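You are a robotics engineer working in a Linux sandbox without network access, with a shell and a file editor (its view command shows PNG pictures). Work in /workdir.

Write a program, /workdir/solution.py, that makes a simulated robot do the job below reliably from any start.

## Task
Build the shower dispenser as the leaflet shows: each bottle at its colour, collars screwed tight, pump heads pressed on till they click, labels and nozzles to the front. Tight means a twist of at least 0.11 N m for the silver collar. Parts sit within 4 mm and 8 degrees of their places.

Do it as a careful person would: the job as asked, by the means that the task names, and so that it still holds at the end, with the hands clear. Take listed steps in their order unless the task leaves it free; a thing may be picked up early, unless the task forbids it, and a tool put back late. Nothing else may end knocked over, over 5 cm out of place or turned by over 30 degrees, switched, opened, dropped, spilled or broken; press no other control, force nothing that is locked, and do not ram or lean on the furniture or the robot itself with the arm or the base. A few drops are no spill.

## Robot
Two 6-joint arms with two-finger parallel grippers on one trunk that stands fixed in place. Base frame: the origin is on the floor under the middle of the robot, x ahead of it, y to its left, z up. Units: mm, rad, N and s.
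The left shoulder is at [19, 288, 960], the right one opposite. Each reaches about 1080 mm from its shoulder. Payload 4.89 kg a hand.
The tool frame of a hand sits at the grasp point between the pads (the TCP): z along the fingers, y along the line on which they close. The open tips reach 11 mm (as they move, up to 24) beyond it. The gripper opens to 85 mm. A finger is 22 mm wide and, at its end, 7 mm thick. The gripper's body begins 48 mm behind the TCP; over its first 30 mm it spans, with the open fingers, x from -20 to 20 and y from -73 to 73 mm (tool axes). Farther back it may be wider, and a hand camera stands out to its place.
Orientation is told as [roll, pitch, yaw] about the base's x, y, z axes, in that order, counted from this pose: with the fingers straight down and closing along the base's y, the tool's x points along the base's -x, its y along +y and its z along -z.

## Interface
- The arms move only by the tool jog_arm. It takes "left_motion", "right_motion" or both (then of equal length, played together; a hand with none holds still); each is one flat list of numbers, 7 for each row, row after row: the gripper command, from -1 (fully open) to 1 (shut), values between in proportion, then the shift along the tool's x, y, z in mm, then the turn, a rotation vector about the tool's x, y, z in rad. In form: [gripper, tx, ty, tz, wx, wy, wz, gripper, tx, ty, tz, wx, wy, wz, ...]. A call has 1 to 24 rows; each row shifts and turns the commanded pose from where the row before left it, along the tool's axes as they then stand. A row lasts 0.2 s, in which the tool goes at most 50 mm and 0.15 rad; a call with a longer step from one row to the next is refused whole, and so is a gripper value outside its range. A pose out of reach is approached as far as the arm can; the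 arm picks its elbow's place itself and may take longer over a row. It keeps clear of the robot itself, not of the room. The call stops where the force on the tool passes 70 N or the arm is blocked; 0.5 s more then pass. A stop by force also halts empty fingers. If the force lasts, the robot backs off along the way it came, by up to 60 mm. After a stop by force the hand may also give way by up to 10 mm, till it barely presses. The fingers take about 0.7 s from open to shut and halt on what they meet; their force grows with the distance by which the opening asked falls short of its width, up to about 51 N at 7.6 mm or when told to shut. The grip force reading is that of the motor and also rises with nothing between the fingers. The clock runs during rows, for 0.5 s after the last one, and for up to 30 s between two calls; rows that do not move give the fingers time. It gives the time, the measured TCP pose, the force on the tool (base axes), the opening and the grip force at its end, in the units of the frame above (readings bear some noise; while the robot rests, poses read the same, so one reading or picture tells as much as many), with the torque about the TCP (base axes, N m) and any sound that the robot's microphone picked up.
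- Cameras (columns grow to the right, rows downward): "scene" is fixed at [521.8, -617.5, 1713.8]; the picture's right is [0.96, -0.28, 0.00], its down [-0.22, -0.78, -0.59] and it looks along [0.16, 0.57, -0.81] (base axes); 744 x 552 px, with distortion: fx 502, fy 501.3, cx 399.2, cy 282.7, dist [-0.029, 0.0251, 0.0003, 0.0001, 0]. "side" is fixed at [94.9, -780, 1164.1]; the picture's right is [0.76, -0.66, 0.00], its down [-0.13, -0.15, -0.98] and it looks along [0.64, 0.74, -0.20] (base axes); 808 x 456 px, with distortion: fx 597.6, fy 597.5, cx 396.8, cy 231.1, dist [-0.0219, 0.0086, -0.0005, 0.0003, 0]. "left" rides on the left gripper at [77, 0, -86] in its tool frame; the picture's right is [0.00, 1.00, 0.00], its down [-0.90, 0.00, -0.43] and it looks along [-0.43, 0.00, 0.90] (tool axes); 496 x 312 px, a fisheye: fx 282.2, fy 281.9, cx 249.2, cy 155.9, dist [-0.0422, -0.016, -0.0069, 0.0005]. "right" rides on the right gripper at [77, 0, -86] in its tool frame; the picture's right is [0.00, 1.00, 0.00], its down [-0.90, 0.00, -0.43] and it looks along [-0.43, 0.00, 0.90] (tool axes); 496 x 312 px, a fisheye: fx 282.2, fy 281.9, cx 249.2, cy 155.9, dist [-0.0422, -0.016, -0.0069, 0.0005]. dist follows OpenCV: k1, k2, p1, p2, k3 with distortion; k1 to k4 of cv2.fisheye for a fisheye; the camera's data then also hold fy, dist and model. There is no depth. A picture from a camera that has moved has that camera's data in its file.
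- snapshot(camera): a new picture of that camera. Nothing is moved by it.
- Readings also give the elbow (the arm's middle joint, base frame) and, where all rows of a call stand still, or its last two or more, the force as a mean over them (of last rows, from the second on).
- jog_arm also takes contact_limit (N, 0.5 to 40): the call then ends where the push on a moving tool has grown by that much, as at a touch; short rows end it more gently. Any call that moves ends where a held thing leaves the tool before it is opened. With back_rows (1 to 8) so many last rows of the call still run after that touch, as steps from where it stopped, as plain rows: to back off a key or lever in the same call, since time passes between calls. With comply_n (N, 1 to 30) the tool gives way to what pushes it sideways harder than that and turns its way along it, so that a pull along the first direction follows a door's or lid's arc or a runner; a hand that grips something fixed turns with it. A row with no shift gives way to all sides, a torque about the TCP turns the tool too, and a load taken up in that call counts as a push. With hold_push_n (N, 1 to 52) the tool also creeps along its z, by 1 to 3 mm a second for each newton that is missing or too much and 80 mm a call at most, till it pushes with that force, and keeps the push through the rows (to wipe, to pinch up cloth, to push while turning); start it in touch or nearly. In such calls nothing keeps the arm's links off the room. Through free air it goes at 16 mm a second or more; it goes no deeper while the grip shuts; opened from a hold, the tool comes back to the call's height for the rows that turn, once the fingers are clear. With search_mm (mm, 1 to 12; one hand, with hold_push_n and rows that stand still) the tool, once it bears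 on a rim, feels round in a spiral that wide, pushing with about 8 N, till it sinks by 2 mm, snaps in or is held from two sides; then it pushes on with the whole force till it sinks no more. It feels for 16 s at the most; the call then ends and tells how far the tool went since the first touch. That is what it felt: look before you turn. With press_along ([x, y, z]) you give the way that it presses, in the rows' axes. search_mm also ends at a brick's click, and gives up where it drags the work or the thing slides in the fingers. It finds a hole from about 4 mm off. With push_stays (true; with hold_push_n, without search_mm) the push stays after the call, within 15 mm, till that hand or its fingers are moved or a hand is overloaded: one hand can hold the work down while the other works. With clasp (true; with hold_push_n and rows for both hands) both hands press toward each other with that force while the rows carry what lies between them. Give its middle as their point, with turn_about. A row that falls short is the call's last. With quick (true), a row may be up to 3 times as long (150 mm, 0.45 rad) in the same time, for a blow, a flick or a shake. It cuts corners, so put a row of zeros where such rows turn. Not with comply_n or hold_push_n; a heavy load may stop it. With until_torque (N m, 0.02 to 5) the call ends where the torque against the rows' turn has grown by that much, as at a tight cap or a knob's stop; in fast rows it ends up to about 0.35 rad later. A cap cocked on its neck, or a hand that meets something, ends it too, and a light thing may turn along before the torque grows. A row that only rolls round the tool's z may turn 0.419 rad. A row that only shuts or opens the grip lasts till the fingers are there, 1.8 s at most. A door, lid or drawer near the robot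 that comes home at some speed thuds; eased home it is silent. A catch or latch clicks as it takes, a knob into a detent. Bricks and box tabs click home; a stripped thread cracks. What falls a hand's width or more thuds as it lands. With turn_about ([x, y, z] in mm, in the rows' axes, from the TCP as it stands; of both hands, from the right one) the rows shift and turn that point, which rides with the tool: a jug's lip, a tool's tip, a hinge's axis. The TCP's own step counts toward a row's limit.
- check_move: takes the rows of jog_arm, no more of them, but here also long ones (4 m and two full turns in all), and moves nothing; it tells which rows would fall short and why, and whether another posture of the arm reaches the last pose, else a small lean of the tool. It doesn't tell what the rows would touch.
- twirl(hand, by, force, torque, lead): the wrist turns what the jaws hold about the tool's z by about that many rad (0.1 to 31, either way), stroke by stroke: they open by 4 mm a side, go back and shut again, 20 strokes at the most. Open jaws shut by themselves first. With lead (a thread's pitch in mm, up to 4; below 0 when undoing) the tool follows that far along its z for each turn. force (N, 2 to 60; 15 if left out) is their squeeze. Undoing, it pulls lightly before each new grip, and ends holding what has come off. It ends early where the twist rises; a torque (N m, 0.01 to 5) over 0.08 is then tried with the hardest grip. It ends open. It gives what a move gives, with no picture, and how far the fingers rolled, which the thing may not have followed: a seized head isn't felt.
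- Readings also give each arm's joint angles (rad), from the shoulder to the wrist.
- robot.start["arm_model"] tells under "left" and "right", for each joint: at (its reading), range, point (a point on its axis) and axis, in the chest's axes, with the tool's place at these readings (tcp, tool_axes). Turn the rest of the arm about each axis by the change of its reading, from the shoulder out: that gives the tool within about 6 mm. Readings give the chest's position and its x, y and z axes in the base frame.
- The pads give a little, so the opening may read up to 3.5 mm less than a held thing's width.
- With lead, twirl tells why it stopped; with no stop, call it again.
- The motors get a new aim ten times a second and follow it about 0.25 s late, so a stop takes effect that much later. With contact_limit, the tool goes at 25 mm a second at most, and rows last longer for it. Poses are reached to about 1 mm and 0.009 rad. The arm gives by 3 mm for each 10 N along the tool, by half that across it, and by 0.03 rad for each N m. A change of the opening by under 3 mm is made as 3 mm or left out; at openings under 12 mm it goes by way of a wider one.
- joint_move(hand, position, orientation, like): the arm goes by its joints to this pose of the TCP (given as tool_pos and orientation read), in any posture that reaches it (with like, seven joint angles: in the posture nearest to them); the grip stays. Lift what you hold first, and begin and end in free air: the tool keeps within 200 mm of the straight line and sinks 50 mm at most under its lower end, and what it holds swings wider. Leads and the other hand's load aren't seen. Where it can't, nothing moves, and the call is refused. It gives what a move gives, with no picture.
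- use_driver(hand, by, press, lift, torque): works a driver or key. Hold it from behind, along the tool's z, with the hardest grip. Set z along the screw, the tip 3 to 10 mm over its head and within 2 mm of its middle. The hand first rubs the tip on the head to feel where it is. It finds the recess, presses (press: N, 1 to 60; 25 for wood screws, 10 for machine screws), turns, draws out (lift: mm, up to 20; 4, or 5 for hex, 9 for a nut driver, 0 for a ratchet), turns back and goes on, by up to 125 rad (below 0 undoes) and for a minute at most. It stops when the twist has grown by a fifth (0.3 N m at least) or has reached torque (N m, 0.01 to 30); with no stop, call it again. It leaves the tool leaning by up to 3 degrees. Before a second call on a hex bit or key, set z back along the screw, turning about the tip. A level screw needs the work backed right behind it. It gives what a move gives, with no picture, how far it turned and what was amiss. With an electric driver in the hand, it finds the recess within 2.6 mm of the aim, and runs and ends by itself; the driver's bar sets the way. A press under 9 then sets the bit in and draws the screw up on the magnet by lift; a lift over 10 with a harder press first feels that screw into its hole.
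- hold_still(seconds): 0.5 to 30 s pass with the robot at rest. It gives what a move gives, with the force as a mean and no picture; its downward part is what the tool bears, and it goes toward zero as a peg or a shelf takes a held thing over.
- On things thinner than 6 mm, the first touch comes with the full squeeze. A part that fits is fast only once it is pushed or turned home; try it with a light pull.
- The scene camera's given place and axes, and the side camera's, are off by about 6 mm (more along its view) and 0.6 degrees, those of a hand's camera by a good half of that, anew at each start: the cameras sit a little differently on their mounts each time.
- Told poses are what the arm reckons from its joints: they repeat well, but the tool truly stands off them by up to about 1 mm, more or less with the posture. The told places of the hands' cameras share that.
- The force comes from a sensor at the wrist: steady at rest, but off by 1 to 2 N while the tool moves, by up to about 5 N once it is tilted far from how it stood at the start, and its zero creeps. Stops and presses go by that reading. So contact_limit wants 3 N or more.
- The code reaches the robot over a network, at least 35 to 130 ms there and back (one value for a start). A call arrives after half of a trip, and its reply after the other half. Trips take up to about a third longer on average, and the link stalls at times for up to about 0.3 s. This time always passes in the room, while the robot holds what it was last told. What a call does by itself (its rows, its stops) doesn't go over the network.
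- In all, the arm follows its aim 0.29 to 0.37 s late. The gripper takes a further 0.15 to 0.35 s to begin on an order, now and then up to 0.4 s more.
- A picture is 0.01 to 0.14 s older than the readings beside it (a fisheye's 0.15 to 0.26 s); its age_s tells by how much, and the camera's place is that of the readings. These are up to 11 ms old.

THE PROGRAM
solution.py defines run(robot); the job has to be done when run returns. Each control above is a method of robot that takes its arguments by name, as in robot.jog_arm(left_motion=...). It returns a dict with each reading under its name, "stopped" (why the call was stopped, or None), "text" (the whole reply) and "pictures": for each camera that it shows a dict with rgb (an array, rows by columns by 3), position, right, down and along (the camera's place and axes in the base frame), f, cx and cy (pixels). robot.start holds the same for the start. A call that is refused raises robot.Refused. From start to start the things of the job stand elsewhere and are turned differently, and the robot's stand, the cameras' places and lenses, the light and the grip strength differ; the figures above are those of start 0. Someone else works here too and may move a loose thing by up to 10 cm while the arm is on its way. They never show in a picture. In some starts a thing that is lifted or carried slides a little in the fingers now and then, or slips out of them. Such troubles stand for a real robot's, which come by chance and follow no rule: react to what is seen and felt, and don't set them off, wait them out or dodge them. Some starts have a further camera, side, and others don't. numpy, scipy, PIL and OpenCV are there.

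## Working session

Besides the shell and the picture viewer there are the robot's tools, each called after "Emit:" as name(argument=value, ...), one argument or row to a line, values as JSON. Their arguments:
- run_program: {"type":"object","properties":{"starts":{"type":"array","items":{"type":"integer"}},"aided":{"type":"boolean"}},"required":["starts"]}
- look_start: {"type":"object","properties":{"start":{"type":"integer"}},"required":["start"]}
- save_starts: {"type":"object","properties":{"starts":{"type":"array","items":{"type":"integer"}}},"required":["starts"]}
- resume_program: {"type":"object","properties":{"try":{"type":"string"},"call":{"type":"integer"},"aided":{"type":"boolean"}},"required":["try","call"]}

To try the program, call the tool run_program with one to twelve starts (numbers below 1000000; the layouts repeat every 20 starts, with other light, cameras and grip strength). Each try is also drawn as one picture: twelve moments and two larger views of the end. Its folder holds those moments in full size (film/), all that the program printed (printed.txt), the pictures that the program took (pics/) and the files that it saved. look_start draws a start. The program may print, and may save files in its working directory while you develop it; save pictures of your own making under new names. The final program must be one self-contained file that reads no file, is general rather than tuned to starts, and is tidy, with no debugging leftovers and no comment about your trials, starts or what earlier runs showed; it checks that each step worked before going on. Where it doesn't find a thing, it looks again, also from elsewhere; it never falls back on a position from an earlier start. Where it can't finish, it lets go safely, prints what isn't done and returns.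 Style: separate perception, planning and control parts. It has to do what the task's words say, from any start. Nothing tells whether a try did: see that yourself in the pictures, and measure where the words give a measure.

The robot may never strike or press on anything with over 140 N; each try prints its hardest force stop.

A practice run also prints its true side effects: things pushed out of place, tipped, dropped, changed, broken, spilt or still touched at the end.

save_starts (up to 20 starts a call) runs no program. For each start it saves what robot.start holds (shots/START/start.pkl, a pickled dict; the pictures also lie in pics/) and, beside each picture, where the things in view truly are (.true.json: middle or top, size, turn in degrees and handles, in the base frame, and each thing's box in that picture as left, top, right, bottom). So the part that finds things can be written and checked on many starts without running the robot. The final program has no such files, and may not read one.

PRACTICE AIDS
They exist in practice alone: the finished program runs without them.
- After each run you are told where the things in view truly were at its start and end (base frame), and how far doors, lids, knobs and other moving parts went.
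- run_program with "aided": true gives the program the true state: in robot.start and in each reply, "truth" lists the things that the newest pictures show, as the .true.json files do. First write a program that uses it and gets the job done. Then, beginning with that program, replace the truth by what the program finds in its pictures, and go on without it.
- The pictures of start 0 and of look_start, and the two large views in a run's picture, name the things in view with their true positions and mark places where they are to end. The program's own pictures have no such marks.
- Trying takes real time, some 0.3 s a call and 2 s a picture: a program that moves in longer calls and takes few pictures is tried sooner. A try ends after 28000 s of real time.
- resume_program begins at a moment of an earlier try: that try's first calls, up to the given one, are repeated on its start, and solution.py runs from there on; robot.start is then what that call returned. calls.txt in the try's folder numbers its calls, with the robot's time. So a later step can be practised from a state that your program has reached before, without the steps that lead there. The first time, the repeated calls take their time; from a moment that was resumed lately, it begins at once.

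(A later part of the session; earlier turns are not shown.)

View /workdir/v/m.png

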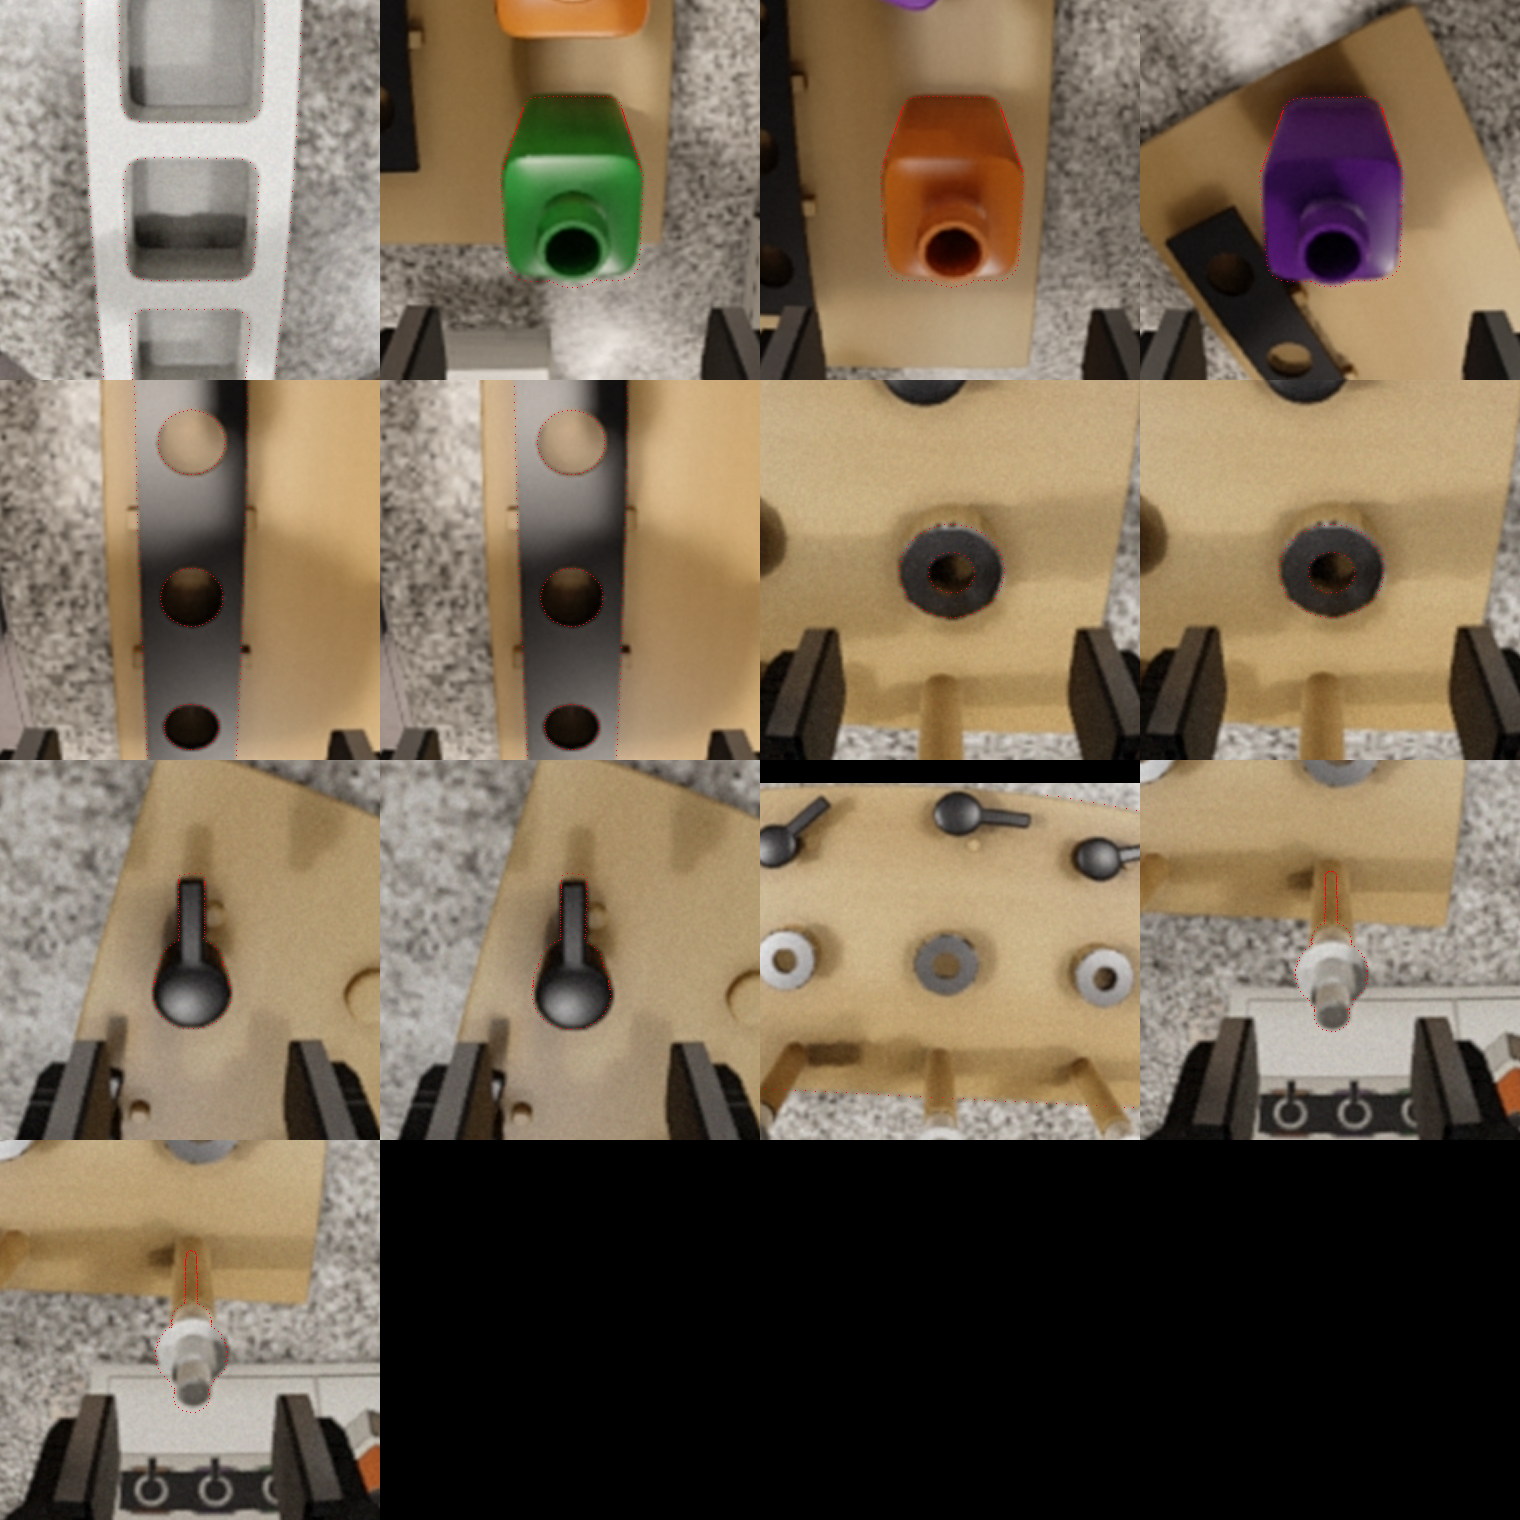

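```bash
cd /workdir && ls -la . src dev
```

```text
.:
total 56
drwxr-xr-x  9 agent agent  4096 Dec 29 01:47 .
drwxr-xr-x 22 root  root   4096 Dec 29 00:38 ..
drwxr-xr-x  2 agent agent  4096 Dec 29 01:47 dev
drwxr-xr-x  2 agent agent  4096 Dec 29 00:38 pics
drwxr-xr-x 10 agent agent  4096 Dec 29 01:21 runs
drwxr-xr-x 22 agent agent  4096 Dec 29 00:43 shots
-rw-r--r--  1 agent agent 11522 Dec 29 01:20 solution.py
drwxr-xr-x  2 agent agent  4096 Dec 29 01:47 src
drwxr-xr-x  3 agent agent  4096 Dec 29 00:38 start0
-rw-r--r--  1 agent agent   877 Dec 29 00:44 tr.py
drwxr-xr-x  2 agent agent  4096 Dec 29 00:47 v

dev:
total 56
drwxr-xr-x 2 agent agent 4096 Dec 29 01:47 .
drwxr-xr-x 9 agent agent 4096 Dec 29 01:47 ..
-rw-r--r-- 1 agent agent 3857 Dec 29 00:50 cal.py
-rw-r--r-- 1 agent agent 1654 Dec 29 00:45 e1.py
-rw-r--r-- 1 agent agent 6270 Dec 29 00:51 e2.py
-rw-r--r-- 1 agent agent 2060 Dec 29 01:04 e3.py
-rw-r--r-- 1 agent agent 8399 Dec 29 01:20 e4.py
-rw-r--r-- 1 agent agent 3123 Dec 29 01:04 lib.py
-rw-r--r-- 1 agent agent  816 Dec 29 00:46 mont.py
-rw-r--r-- 1 agent agent 2550 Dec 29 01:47 off.py
-rw-r--r-- 1 agent agent  177 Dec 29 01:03 pr.sh

src:
total 40
drwxr-xr-x 2 agent agent  4096 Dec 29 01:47 .
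drwxr-xr-x 9 agent agent  4096 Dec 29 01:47 ..
-rw-r--r-- 1 agent agent  8265 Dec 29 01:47 1_geometry.py
-rw-r--r-- 1 agent agent 16977 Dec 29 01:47 2_perception.py
```

```bash
cd /workdir && cat src/1_geometry.py src/2_perception.py
```

```text
"""Assembles the three-bottle shower dispenser with two arms and their hand cameras.

Lengths are in mm, angles in rad, forces in N. A pose is a 4 x 4 matrix in the base frame.
A part's frame sits in the middle of its foot, with z up and its front toward -y.
"""
from collections import namedtuple
from functools import lru_cache

import cv2
import numpy as np
from scipy.optimize import least_squares
from scipy.spatial import ConvexHull
from scipy.spatial.transform import Rotation


class Trouble(Exception):
    """A step could not be done."""


# ======================================================================================
# Geometry
# ======================================================================================

EX, EY, EZ = np.eye(3)
FINGERS_DOWN = np.diag([-1.0, 1.0, -1.0, 1.0])


def wrap(angle):
    return (angle + np.pi) % (2 * np.pi) - np.pi


def unit(vectors):
    return vectors / (np.linalg.norm(vectors, axis=-1, keepdims=True) + 1e-12)


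def frame(position=(0, 0, 0), turn=(0, 0, 0)):
    """The pose at a position, turned by a rotation vector."""
    pose = np.eye(4)
    pose[:3, :3] = Rotation.from_rotvec(turn).as_matrix()
    pose[:3, 3] = position
    return pose


def upright(x, y, z, yaw=0.0):
    return frame((x, y, z), yaw * EZ)


def tool_pose(position, yaw=0.0, pitch=0.0):
    """A tool pose: fingers down, leaning by pitch toward the heading yaw."""
    return frame(position, yaw * EZ) @ frame(turn=-pitch * EY) @ FINGERS_DOWN


def place(pose, points):
    return np.asarray(points, float) @ pose[:3, :3].T + pose[:3, 3]


def inverse(pose):
    return np.linalg.inv(pose)


def shifted(pose, shift):
    return frame(shift) @ pose


def at_height(pose, z):
    return shifted(pose, (z - pose[2, 3]) * EZ)


def heading(pose):
    """Yaw of a part; of a tool, the yaw that tool_pose takes."""
    return np.arctan2(-pose[0, 1], pose[1, 1])


def tilt(pose):
    return np.arccos(np.clip(pose[2, 2], -1, 1))


def turn_between(a, b):
    """The rotation vector, in the axes of a, that takes a to b."""
    return Rotation.from_matrix(a[:3, :3].T @ b[:3, :3]).as_rotvec()


def apart(a, b):
    """Level distance between two poses."""
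    return np.linalg.norm(a[:2, 3] - b[:2, 3])


def outline(half_x, half_y, radius, centre=(0, 0), spacing=2.0):
    """Evenly spaced points, anticlockwise, round a rectangle with rounded corners."""
    arcs = []
    for quarter, (sx, sy) in enumerate(((1, 1), (-1, 1), (-1, -1), (1, -1))):
        a = (quarter + np.linspace(0, 1, 13)) * np.pi / 2
        arcs.append(np.c_[sx * (half_x - radius) + radius * np.cos(a),
                          sy * (half_y - radius) + radius * np.sin(a)])
    path = np.vstack(arcs + [arcs[0][:1]])
    run = np.r_[0, np.cumsum(np.linalg.norm(np.diff(path, axis=0), axis=1))]
    at = np.linspace(0, run[-1], max(24, int(run[-1] / spacing)), endpoint=False)
    return np.c_[np.interp(at, run, path[:, 0]), np.interp(at, run, path[:, 1])] + centre


def circle(radius, centre=(0, 0)):
    return outline(radius, radius, radius, centre, spacing=1.5)


class Rim:
    """A level closed edge. Round a hole, the material lies outside of it."""

    def __init__(self, ring, z, hole=False):
        self.ring, self.z = ring, z
        self.points = np.c_[ring, np.full(len(ring), float(z))]
        self.along = unit(np.roll(self.points, -1, 0) - np.roll(self.points, 1, 0))
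        self.outward = np.cross(self.along, EZ) * (-1 if hole else 1)


class Solid:
    """The convex hull of some points."""

    def __init__(self, points):
        self.points = np.asarray(points, float)
        self.centre = self.points.mean(0)
        self.planes = np.unique(ConvexHull(self.points).equations.round(3), axis=0)

    def distance(self, origin, rays):
        """How far each ray runs before it enters; infinite where it misses."""
        speed = rays @ self.planes[:, :3].T
        crossing = -(self.planes[:, :3] @ origin + self.planes[:, 3]) / np.where(speed == 0, 1e-9, speed)
        enters = np.where(speed < 0, crossing, 0).max(1)
        leaves = np.where(speed >= 0, crossing, np.inf).min(1)
        return np.where(enters < leaves, enters, np.inf)


class Prism(Solid):
    """An outline drawn up from one height to another."""

    def __init__(self, ring, low, high):
        self.low, self.high = Rim(ring, low), Rim(ring, high)
        super().__init__(np.vstack([self.low.points, self.high.points]))

    def edges(self, eye):
        """Points and directions of the edges that may bound it as seen from eye."""
        facing = np.sum((eye - self.low.points) * self.low.outward, axis=1) > 0
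        points, along = [self.low.points, self.high.points], [self.low.along, self.high.along]
        heights = np.arange(self.low.z + 1, self.high.z, 1.5)
        for i in np.flatnonzero(facing != np.roll(facing, 1)):
            corner = self.low.ring[i - 1 if facing[i] else i] * 0.5 + self.low.ring[i if facing[i] else i - 1] * 0.5
            points.append(np.c_[np.tile(corner, (len(heights), 1)), heights])
            along.append(np.tile(EZ, (len(heights), 1)))
        return np.vstack(points), np.vstack(along)


def hit_distance(solids, pose, origin, rays):
    """How far each ray runs before it meets one of the solids at this pose."""
    origin, rays = place(inverse(pose), origin), rays @ pose[:3, :3]
    return np.min([solid.distance(origin, rays) for solid in solids], axis=0)


# ======================================================================================
# The parts and the gripper
# ======================================================================================

# solids: its body; rims: edges to look for; silhouette: whether to look for its silhouette too.
Shape = namedtuple("Shape", "solids rims silhouette")

PITCH = 60.0
BOARD_HEIGHT, CADDY_HEIGHT, POCKET_FLOOR = 8.0, 38.0, 10.0
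SHOULDER, NECK_TOP = 85.0, 106.0
PLATE_THICKNESS, RAIL_HEIGHT = 5.0, 9.0
PUMP_FLANGE, PUMP_TOP = 90.5, 114.5
COLLAR_HEIGHT, HEAD_HEIGHT = 18.0, 20.0
HOLDER_HEIGHT, PUMP_IN_HOLDER = 72.0, 2.5
HOLDERS = [(x, 62.0) for x in (-80.0, 0.0, 80.0)]

BOARD = Shape([Prism(outline(135, 85, 1, spacing=6), 0, BOARD_HEIGHT)], [], True)
CADDY = Shape([Prism(outline(97.5, 36, 1, spacing=4), 0, CADDY_HEIGHT)],
              [Rim(outline(97.5, 36, 1, spacing=4), CADDY_HEIGHT)]
              + [Rim(outline(23.7, 23.7, 8, (k * PITCH, 0), 3), CADDY_HEIGHT, hole=True) for k in (-1, 0, 1)],
              False)
BOTTLE = Shape([Prism(outline(22.4, 22.4, 7), 1, SHOULDER - 2), Prism(circle(10.4), SHOULDER - 2, NECK_TOP)], [], True)
NECK = Shape([Prism(circle(10.4), SHOULDER + PLATE_THICKNESS, NECK_TOP)], [], True)
PLATE = Shape([Prism(outline(90, 20, 0.5, spacing=3), 0, PLATE_THICKNESS)],
              [Rim(circle(12, (k * PITCH, 0)), PLATE_THICKNESS, hole=True) for k in (-1, 0, 1)], True)
PUMP = Shape([Prism(circle(2.3), 0, 68), Prism(circle(6.4), 68, PUMP_FLANGE),
              Prism(circle(10.4), PUMP_FLANGE, PUMP_FLANGE + 2), Prism(circle(6), PUMP_FLANGE + 2, PUMP_TOP - 10),
              Prism(circle(4.5), PUMP_TOP - 10, PUMP_TOP)], [], True)
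COLLAR = Shape([Prism(circle(15.8), 0, COLLAR_HEIGHT - 1)],
               [Rim(circle(15.2), COLLAR_HEIGHT), Rim(circle(6.6), COLLAR_HEIGHT, hole=True)], False)
HEAD = Shape([Prism(circle(10.3), 0, 10), Prism(circle(11.3), 10, HEAD_HEIGHT - 1.5),
              Prism(outline(3.5, 13.5, 1, (0, -21), 1.5), 13, 19)], [], True)
HOLDER = Shape([Prism(circle(7.3), 0, HOLDER_HEIGHT)], [], True)

FULLY_OPEN = 85.0


def tip_reach(opening):
    """How far the finger tips stand beyond the TCP; they swing on 57 mm links."""
    return 57.0 * np.sqrt(1 - (opening / 114.0 - 0.096) ** 2) - 32.7


@lru_cache(maxsize=None)
def finger_solids(opening):
    """Both fingers in the tool frame, at a whole number of mm of opening."""
    half, tip = opening / 2, tip_reach(opening)
    pad = [(x, half + y, z) for x in (-11.5, 11.5) for y, z in ((0, tip), (7.5, tip), (0, tip - 40), (16, tip - 24))]
    link = [(x * w, half + y, tip - z) for x in (-1, 1)
            for w, y, z in ((14, 6, 17), (14, 18, 24), (19, 36, 42), (19, 3, 42), (20, 75 - half, 70), (20, -half, 70))]
    return [Solid(np.array(points) * (1, side, 1)) for side in (-1, 1) for points in (pad, link)]


# ======================================================================================
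# Perception: cameras
# ======================================================================================

class Camera:
    """A fisheye hand camera: its lens, its mount on the tool and its colour cast."""

    def __init__(self, picture, tool):
        self.focal = np.array([picture["f"], picture["fy"]])
        self.centre = np.array([picture["cx"], picture["cy"]])
        self.bend = np.r_[np.asarray(picture["dist"])[3::-1], 1.0]
        told = frame(picture["position"])
        axes = np.array([picture["right"], picture["down"], picture["along"]]).T
        told[:3, :3] = Rotation.from_matrix(axes).as_matrix()
        self.told_mount = self.mount = inverse(tool) @ told
        self.gains = np.ones(3, np.float32)

    def correct_mount(self, error):
        self.mount = self.told_mount @ frame(error[:3], error[3:6])

    def pixels(self, points):
        off_axis = np.hypot(points[..., 0], points[..., 1]) + 1e-9
        angle = np.minimum(np.arctan2(off_axis, points[..., 2]), 1.35)
        radius = angle * np.polyval(self.bend, angle ** 2)
        return points[..., :2] * (radius / off_axis)[..., None] * self.focal + self.centre

    def rays(self, pixels):
        flat = (pixels - self.centre) / self.focal
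        radius = angle = np.linalg.norm(flat, axis=-1) + 1e-9
        for _ in range(8):
            angle = radius / np.polyval(self.bend, angle ** 2)
        return np.concatenate([flat * (np.sin(angle) / radius)[..., None], np.cos(angle)[..., None]], -1)


def sample(image, pixels):
    """The image's values at an array of pixel positions."""
    at = np.asarray(pixels, np.float32).reshape(len(pixels), -1, 2)
    values = cv2.remap(image, at[..., 0], at[..., 1], cv2.INTER_LINEAR, borderMode=cv2.BORDER_REPLICATE)
    return values.reshape(np.shape(pixels)[:-1] + image.shape[2:])


def blur(image, sigma):
    return cv2.GaussianBlur(image, (0, 0), sigma).reshape(image.shape)


class View:
    """One picture of a hand camera, with the tool pose and finger opening that go with it."""

    def __init__(self, camera, rgb, tool, opening, held=None):
        self.camera, self.raw, self.tool = camera, rgb, tool
        self.fingers = (finger_solids(int(round(max(opening, 0)))), tool)
        self.blockers = [self.fingers] + ([held] if held else [])
        self._clear, self._slopes = None, {}

    @property
    def pose(self):
        return self.tool @ self.camera.mount

    @property
    def eye(self):
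        return self.pose[:3, 3]

    @property
    def rgb(self):
        return self.raw.astype(np.float32) * self.camera.gains

    def project(self, points):
        return self.camera.pixels(place(inverse(self.pose), points))

    def rays(self, pixels):
        return self.camera.rays(pixels) @ self.pose[:3, :3].T

    def on_level(self, pixels, z):
        rays = self.rays(pixels)
        return self.eye + rays * ((z - self.eye[2]) / rays[..., 2])[..., None]

    def in_picture(self, pixels, margin=5):
        height, width = self.raw.shape[:2]
        inside = np.all((pixels > margin) & (pixels < (width - 1 - margin, height - 1 - margin)), axis=-1)
        return inside & (np.linalg.norm(pixels - self.camera.centre, axis=-1) < 0.94 * self.camera.focal[0])

    def clear(self, points):
        """Which points of the room are in the picture and not behind the hand."""
        if self._clear is None:
            height, width = self.raw.shape[:2]
            coarse = np.stack(np.meshgrid(np.arange(0, width, 4.0), np.arange(0, height, 4.0)), -1)
            rays = self.rays(coarse.reshape(-1, 2))
            free = np.all([np.isinf(hit_distance(*blocker, self.eye, rays)) for blocker in self.blockers], axis=0)
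            self._clear = cv2.erode(free.reshape(coarse.shape[:2]).astype(np.float32), np.ones((3, 3)))
        pixels = self.project(points)
        return self.in_picture(pixels) & (sample(self._clear, pixels / 4) > 0.9)

    def slopes(self, cue):
        """The cue's slopes along the columns and rows, as a share of the brightness there."""
        if cue not in self._slopes:
            self._slopes[cue] = contrast_slopes(self.rgb, cue, 0.8)
        return self._slopes[cue]


def level_grid(centre, half, step, z):
    """Points on a level; x grows with the rows and y with the columns."""
    x, y = np.meshgrid(centre[0] + np.arange(-half[0], half[0] + step / 2, step),
                       centre[1] + np.arange(-half[1], half[1] + step / 2, step), indexing="ij")
    return np.stack([x, y, np.full_like(x, z)], -1)


def top_view(view, grid):
    """The picture laid out on a grid, and where that holds anything."""
    return sample(view.rgb, view.project(grid)), view.clear(grid)


# ======================================================================================
# Perception: the counter's height and the cameras' mounts, from the grain of the stone
# ======================================================================================

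def grain(view, grid):
    rgb, seen = top_view(view, grid)
    light = np.log(rgb.mean(-1) + 20)
    return np.clip(blur(light, 1.0) - blur(light, 4.0), -0.12, 0.12) * seen, seen


def find_counter_height(views, centre, lowest, highest):
    """The level on which the pictures' fine grain agrees best."""
    def agreement(z, step):
        maps = [grain(view, level_grid(centre, (200, 300), step, z))[0] for view in views]
        return sum(np.sum(a * b) for i, a in enumerate(maps) for b in maps[:i])

    best = max(np.arange(lowest, highest, 8.0), key=lambda z: agreement(z, 3.0))
    return max(best + np.arange(-8.0, 9.0, 2.0), key=lambda z: agreement(z, 2.0))


def match_grain(views, grid, slack, half=14):
    """Patches that two views share, as rows of (view, view, pixel in the first, pixel in the second)."""
    def peak(before, top, after):
        return (before - after) / (2 * (before - 2 * top + after) - 1e-9)

    maps, matches, wide = [grain(view, grid) for view in views], [], half + slack
    for i, (first, seen_first) in enumerate(maps):
        for j, (second, seen_second) in enumerate(maps[:i]):
            shared = cv2.erode((seen_first & seen_second).astype(np.uint8), np.ones((2 * wide + 1,) * 2), borderValue=0)
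            for row, col in 2 * half * np.argwhere(shared[::2 * half, ::2 * half]):
                patch = first[row - half:row + half + 1, col - half:col + half + 1]
                if np.median(np.abs(patch)) < 0.01:
                    continue
                score = cv2.matchTemplate(second[row - wide:row + wide + 1, col - wide:col + wide + 1], patch,
                                          cv2.TM_CCOEFF_NORMED)
                r, c = np.unravel_index(score.argmax(), score.shape)
                if score[r, c] > 0.6 and 0 < min(r, c) and max(r, c) < 2 * slack:
                    shift = (r - slack + peak(*score[r - 1:r + 2, c]), c - slack + peak(*score[r, c - 1:c + 2]), 0)
                    matches.append([i, j, *views[i].project(grid[row, col]), *views[j].project(grid[row, col] + shift)])
    return np.array(matches).reshape(-1, 6)


def calibrate(views, centre, counter):
    """Sets the mount and colour gains of the views' camera; gives the counter's height, or None."""
    camera, state = views[0].camera, np.r_[np.zeros(6), counter]

    def misfit(guess):
        camera.correct_mount(guess)
        gaps = np.zeros((len(matches), 3))
        for index, view in enumerate(views):
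            first, second = matches[:, 0] == index, matches[:, 1] == index
            gaps[first] += view.on_level(matches[first, 2:4], guess[6])
            gaps[second] -= view.on_level(matches[second, 4:6], guess[6])
        return np.r_[gaps[:, :2].ravel(), guess[:3] / 30, guess[3:6] * 10]

    camera.correct_mount(state)
    for slack, scales in ((18, (4, 1.5, 0.4)), (5, (1, 0.4)), (3, (0.3,))):
        matches = match_grain(views, level_grid(centre, (200, 220), 1.0, state[6]), slack)
        if len(matches) < 40:
            return None
        for scale in scales:
            state = least_squares(misfit, state, loss="cauchy", f_scale=scale, x_scale=[1, 1, 1] + [0.005] * 3 + [1]).x
        spread = np.median(np.abs(misfit(state)))
    stone = np.vstack([sample(blur(view.raw.astype(np.float32), 3), matches[matches[:, 0] == index, 2:4])
                       for index, view in enumerate(views) if np.any(matches[:, 0] == index)])
    camera.gains = np.median(stone.mean(1, keepdims=True) / stone, axis=0).astype(np.float32)
    return state[6] if spread < 0.6 else None


# ======================================================================================
# Perception: fitting a shape to the edges in pictures
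# ======================================================================================

# mix: weights of red, green and blue for each channel; signed: the part is higher in it than
# what surrounds it; floor: values under this share of the brightness are cut off;
# strong: the contrast per pixel of a clear edge.
Cue = namedtuple("Cue", "mix signed floor strong")

BRIGHT = Cue(((1 / 3, 1 / 3, 1 / 3),), True, None, 0.04)
DARK = Cue(((-1 / 3, -1 / 3, -1 / 3),), True, None, 0.12)
WOOD = Cue(((1, 0, -1),), True, None, 0.05)
NOT_WOOD = Cue(((-1, 0, 1),), True, None, 0.05)
ANY_EDGE = Cue(((1 / 3, 1 / 3, 1 / 3), (1, 0, -1), (-0.5, 1, -0.5)), False, None, 0.08)
COLOURS = {"green": Cue(((-1, 1, 0),), True, 0.0, 0.1),
           "purple": Cue(((0, -1, 1),), True, 0.0, 0.1),
           "orange": Cue(((1, -1.2, 0),), True, 0.1, 0.08)}

Fit = namedtuple("Fit", "pose support edges")


def cue_values(rgb, cue):
    values = rgb @ np.array(cue.mix, np.float32).T
    return values if cue.floor is None else np.maximum(values - cue.floor * rgb.mean(-1, keepdims=True), 0)


def contrast_slopes(rgb, cue, sigma):
    values, light = blur(cue_values(rgb, cue), sigma), blur(rgb.mean(-1, keepdims=True), 3.0) + 15
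    return np.gradient(values, axis=1) / light, np.gradient(values, axis=0) / light


def visible_edges(view, shape, pose, blockers=()):
    """The shape's edge points that the view can show, and their outward directions in the picture."""
    eye = place(inverse(pose), view.eye)
    points, along, outward = [], [], []
    for solid in shape.solids if shape.silhouette else []:
        edge, direction = solid.edges(eye)
        side = unit(np.cross(edge - eye, direction))
        side *= np.sign(np.sum(side * (edge - solid.centre), axis=1))[:, None]
        bounds = np.isinf(hit_distance(shape.solids, np.eye(4), eye, unit(edge + 0.4 * side - eye)))
        points, along, outward = points + [edge[bounds]], along + [direction[bounds]], outward + [side[bounds]]
    for rim in shape.rims:
        if eye[2] > rim.z:
            points, along, outward = points + [rim.points], along + [rim.along], outward + [rim.outward]
    if not points:
        return np.zeros((0, 3)), np.zeros((0, 2))
    points, along, outward = np.vstack(points), np.vstack(along), np.vstack(outward)
    pixels = view.project(place(pose, points))
    normals = unit(view.project(place(pose, points + 0.1 * along)) - pixels)[:, ::-1] * (1, -1)
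    normals *= np.sign(np.sum(normals * (view.project(place(pose, points + 0.1 * outward)) - pixels), axis=1))[:, None]
    keep, distance = view.in_picture(pixels), np.linalg.norm(points - eye, axis=1)
    for beside in (-3, 3):
        rays = view.rays(pixels + beside * normals)
        for solids, where in view.blockers + list(blockers):
            keep &= hit_distance(solids, where, view.eye, rays) > distance
    return points[keep], normals[keep]


def edge_profiles(view, cue, pixels, normals, offsets):
    """How strong an edge lies at each offset along each normal, in units of a clear edge."""
    across = normals[:, ::-1] * (1, -1)
    at = (pixels[:, None, None] + offsets[None, :, None, None] * normals[:, None, None]
          + np.array([-1.5, 0, 1.5])[None, None, :, None] * across[:, None, None])
    by_column, by_row = (sample(slope, at).mean(2) for slope in view.slopes(cue))
    fall = -(by_column * normals[:, :1, None] + by_row * normals[:, 1:, None])
    return (np.maximum(fall[..., 0], 0) if cue.signed else np.linalg.norm(fall, axis=-1)) / cue.strong


def freedoms(shifts=(), turns=(), about=(0, 0, 0)):
    """Ways in which a pose may be off, each as long as its likely size, and the point it turns about."""
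    ways = [np.r_[shift, 0, 0, 0] for shift in shifts] + [np.r_[0, 0, 0, turn] for turn in turns]
    return np.array(ways).T, np.asarray(about, float)


SLIDES = freedoms([10 * EX, 10 * EY])
SLIDES_AND_TURNS = freedoms([10 * EX, 10 * EY], [0.3 * EZ])


def fit_shape(views, shape, cue, pose, free=SLIDES_AND_TURNS, reach=4.0, blockers=()):
    """Moves a pose, by up to about reach, till the shape's edges lie on those in the pictures.

    The fit's support is the share of the shape's visible edge points that found their edge.
    """
    ways, about = free
    pivot = place(pose, about)

    def moved(amounts):
        twist = ways @ amounts[:-1]
        return frame(pivot + twist[:3], twist[3:]) @ frame(-pivot) @ pose

    state = np.zeros(ways.shape[1] + 1)  # the last entry is how much wider blur makes the shape look
    steps = 0.01 * np.eye(len(state))
    scale = max(view.camera.focal[0] / np.linalg.norm(view.eye - pivot) for view in views)
    for radius in (max(reach * scale, 3), max(reach * scale / 2, 3), 3):
        offsets = np.arange(-np.ceil(radius) - 1, np.ceil(radius) + 1.1, 0.5)
        profiles, effects = [], []
        for view in views:
            points, normals = visible_edges(view, shape, moved(state), blockers)
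            if len(points):
                pixels = view.project(place(moved(state), points))
                profiles.append(edge_profiles(view, cue, pixels, normals, offsets))
                effects.append(np.c_[np.transpose([
                    np.sum((view.project(place(moved(state + step), points)) - pixels) * normals, axis=1) / 0.01
                    for step in steps[:-1]]), np.full(len(points), 0.15)])
        if sum(map(len, profiles)) < 12:
            return Fit(pose, 0.0, 0)
        state, agree = settle_on_edges(np.vstack(profiles), offsets, np.vstack(effects), state, radius)
    return Fit(moved(state), agree.mean(), len(agree))


def settle_on_edges(profiles, offsets, effects, state, radius):
    """Lets every edge point pull toward a peak of its profile, ever more narrowly."""
    before, middle, after = profiles[:, :-2], profiles[:, 1:-1], profiles[:, 2:]
    strength = np.where((middle >= before) & (middle > after), middle / (middle + 0.7), 0)
    peaks = offsets[1:-1] + 0.25 * (before - after) / np.minimum(before - 2 * middle + after, -1e-6)
    rows, start = np.arange(len(profiles)), state * np.r_[np.ones(len(state) - 1), 0]
    for sigma in np.geomspace(radius / 1.5, 0.7, 7):
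        expected = effects @ (state - start)
        pull = strength * np.exp(-0.5 * ((peaks - expected[:, None]) / sigma) ** 2)
        best = pull.argmax(1)
        weight = pull[rows, best]
        state = np.linalg.solve((effects.T * weight) @ effects + np.eye(len(state)),
                                (effects.T * weight) @ (peaks[rows, best] + effects @ start))
    return state, np.minimum(weight / 0.5, 1)


def rough_places(views, rims, cue, foot, centre, half, step, yaws, count):
    """The upright poses near centre at which the rims, all of one height, best match the pictures."""
    grid = level_grid(centre, half, step, foot + rims[0].z)
    slopes, sightings = np.zeros(grid.shape[:2] + (2,), np.float32), np.zeros(grid.shape[:2], np.float32)
    for view in views:
        rgb, seen = top_view(view, grid)
        slope = np.concatenate(contrast_slopes(rgb, cue, 1.0)[::-1], axis=-1)
        slopes += seen[..., None] * slope / (np.linalg.norm(slope, axis=-1, keepdims=True) + cue.strong)
        sightings += seen
    slopes = blur(slopes / np.maximum(sightings, 1)[..., None], 0.8)
    points, inward = np.vstack([rim.points for rim in rims]), -np.vstack([rim.outward for rim in rims])
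    size = int(np.linalg.norm(points[:, :2], axis=1).max() / step) + 2
    scores = []
    for yaw in yaws:
        stencil, turn = np.zeros((2 * size + 1, 2 * size + 1, 2), np.float32), upright(0, 0, 0, yaw)
        cells = np.round(place(turn, points)[:, :2] / step).astype(int) + size
        np.add.at(stencil, tuple(cells.T), place(turn, inward)[:, :2] / len(points))
        scores.append(sum(cv2.filter2D(slopes[..., i], -1, stencil[..., i], borderType=cv2.BORDER_CONSTANT)
                          for i in (0, 1)))
    score, best_yaw, poses = np.max(scores, axis=0), np.argmax(scores, axis=0), []
    for _ in range(count):
        row, col = np.unravel_index(score.argmax(), score.shape)
        poses.append(upright(*grid[row, col, :2], foot, yaws[best_yaw[row, col]]))
        cv2.circle(score, (int(col), int(row)), max(size // 2, 3), -1.0, -1)
    return poses
```

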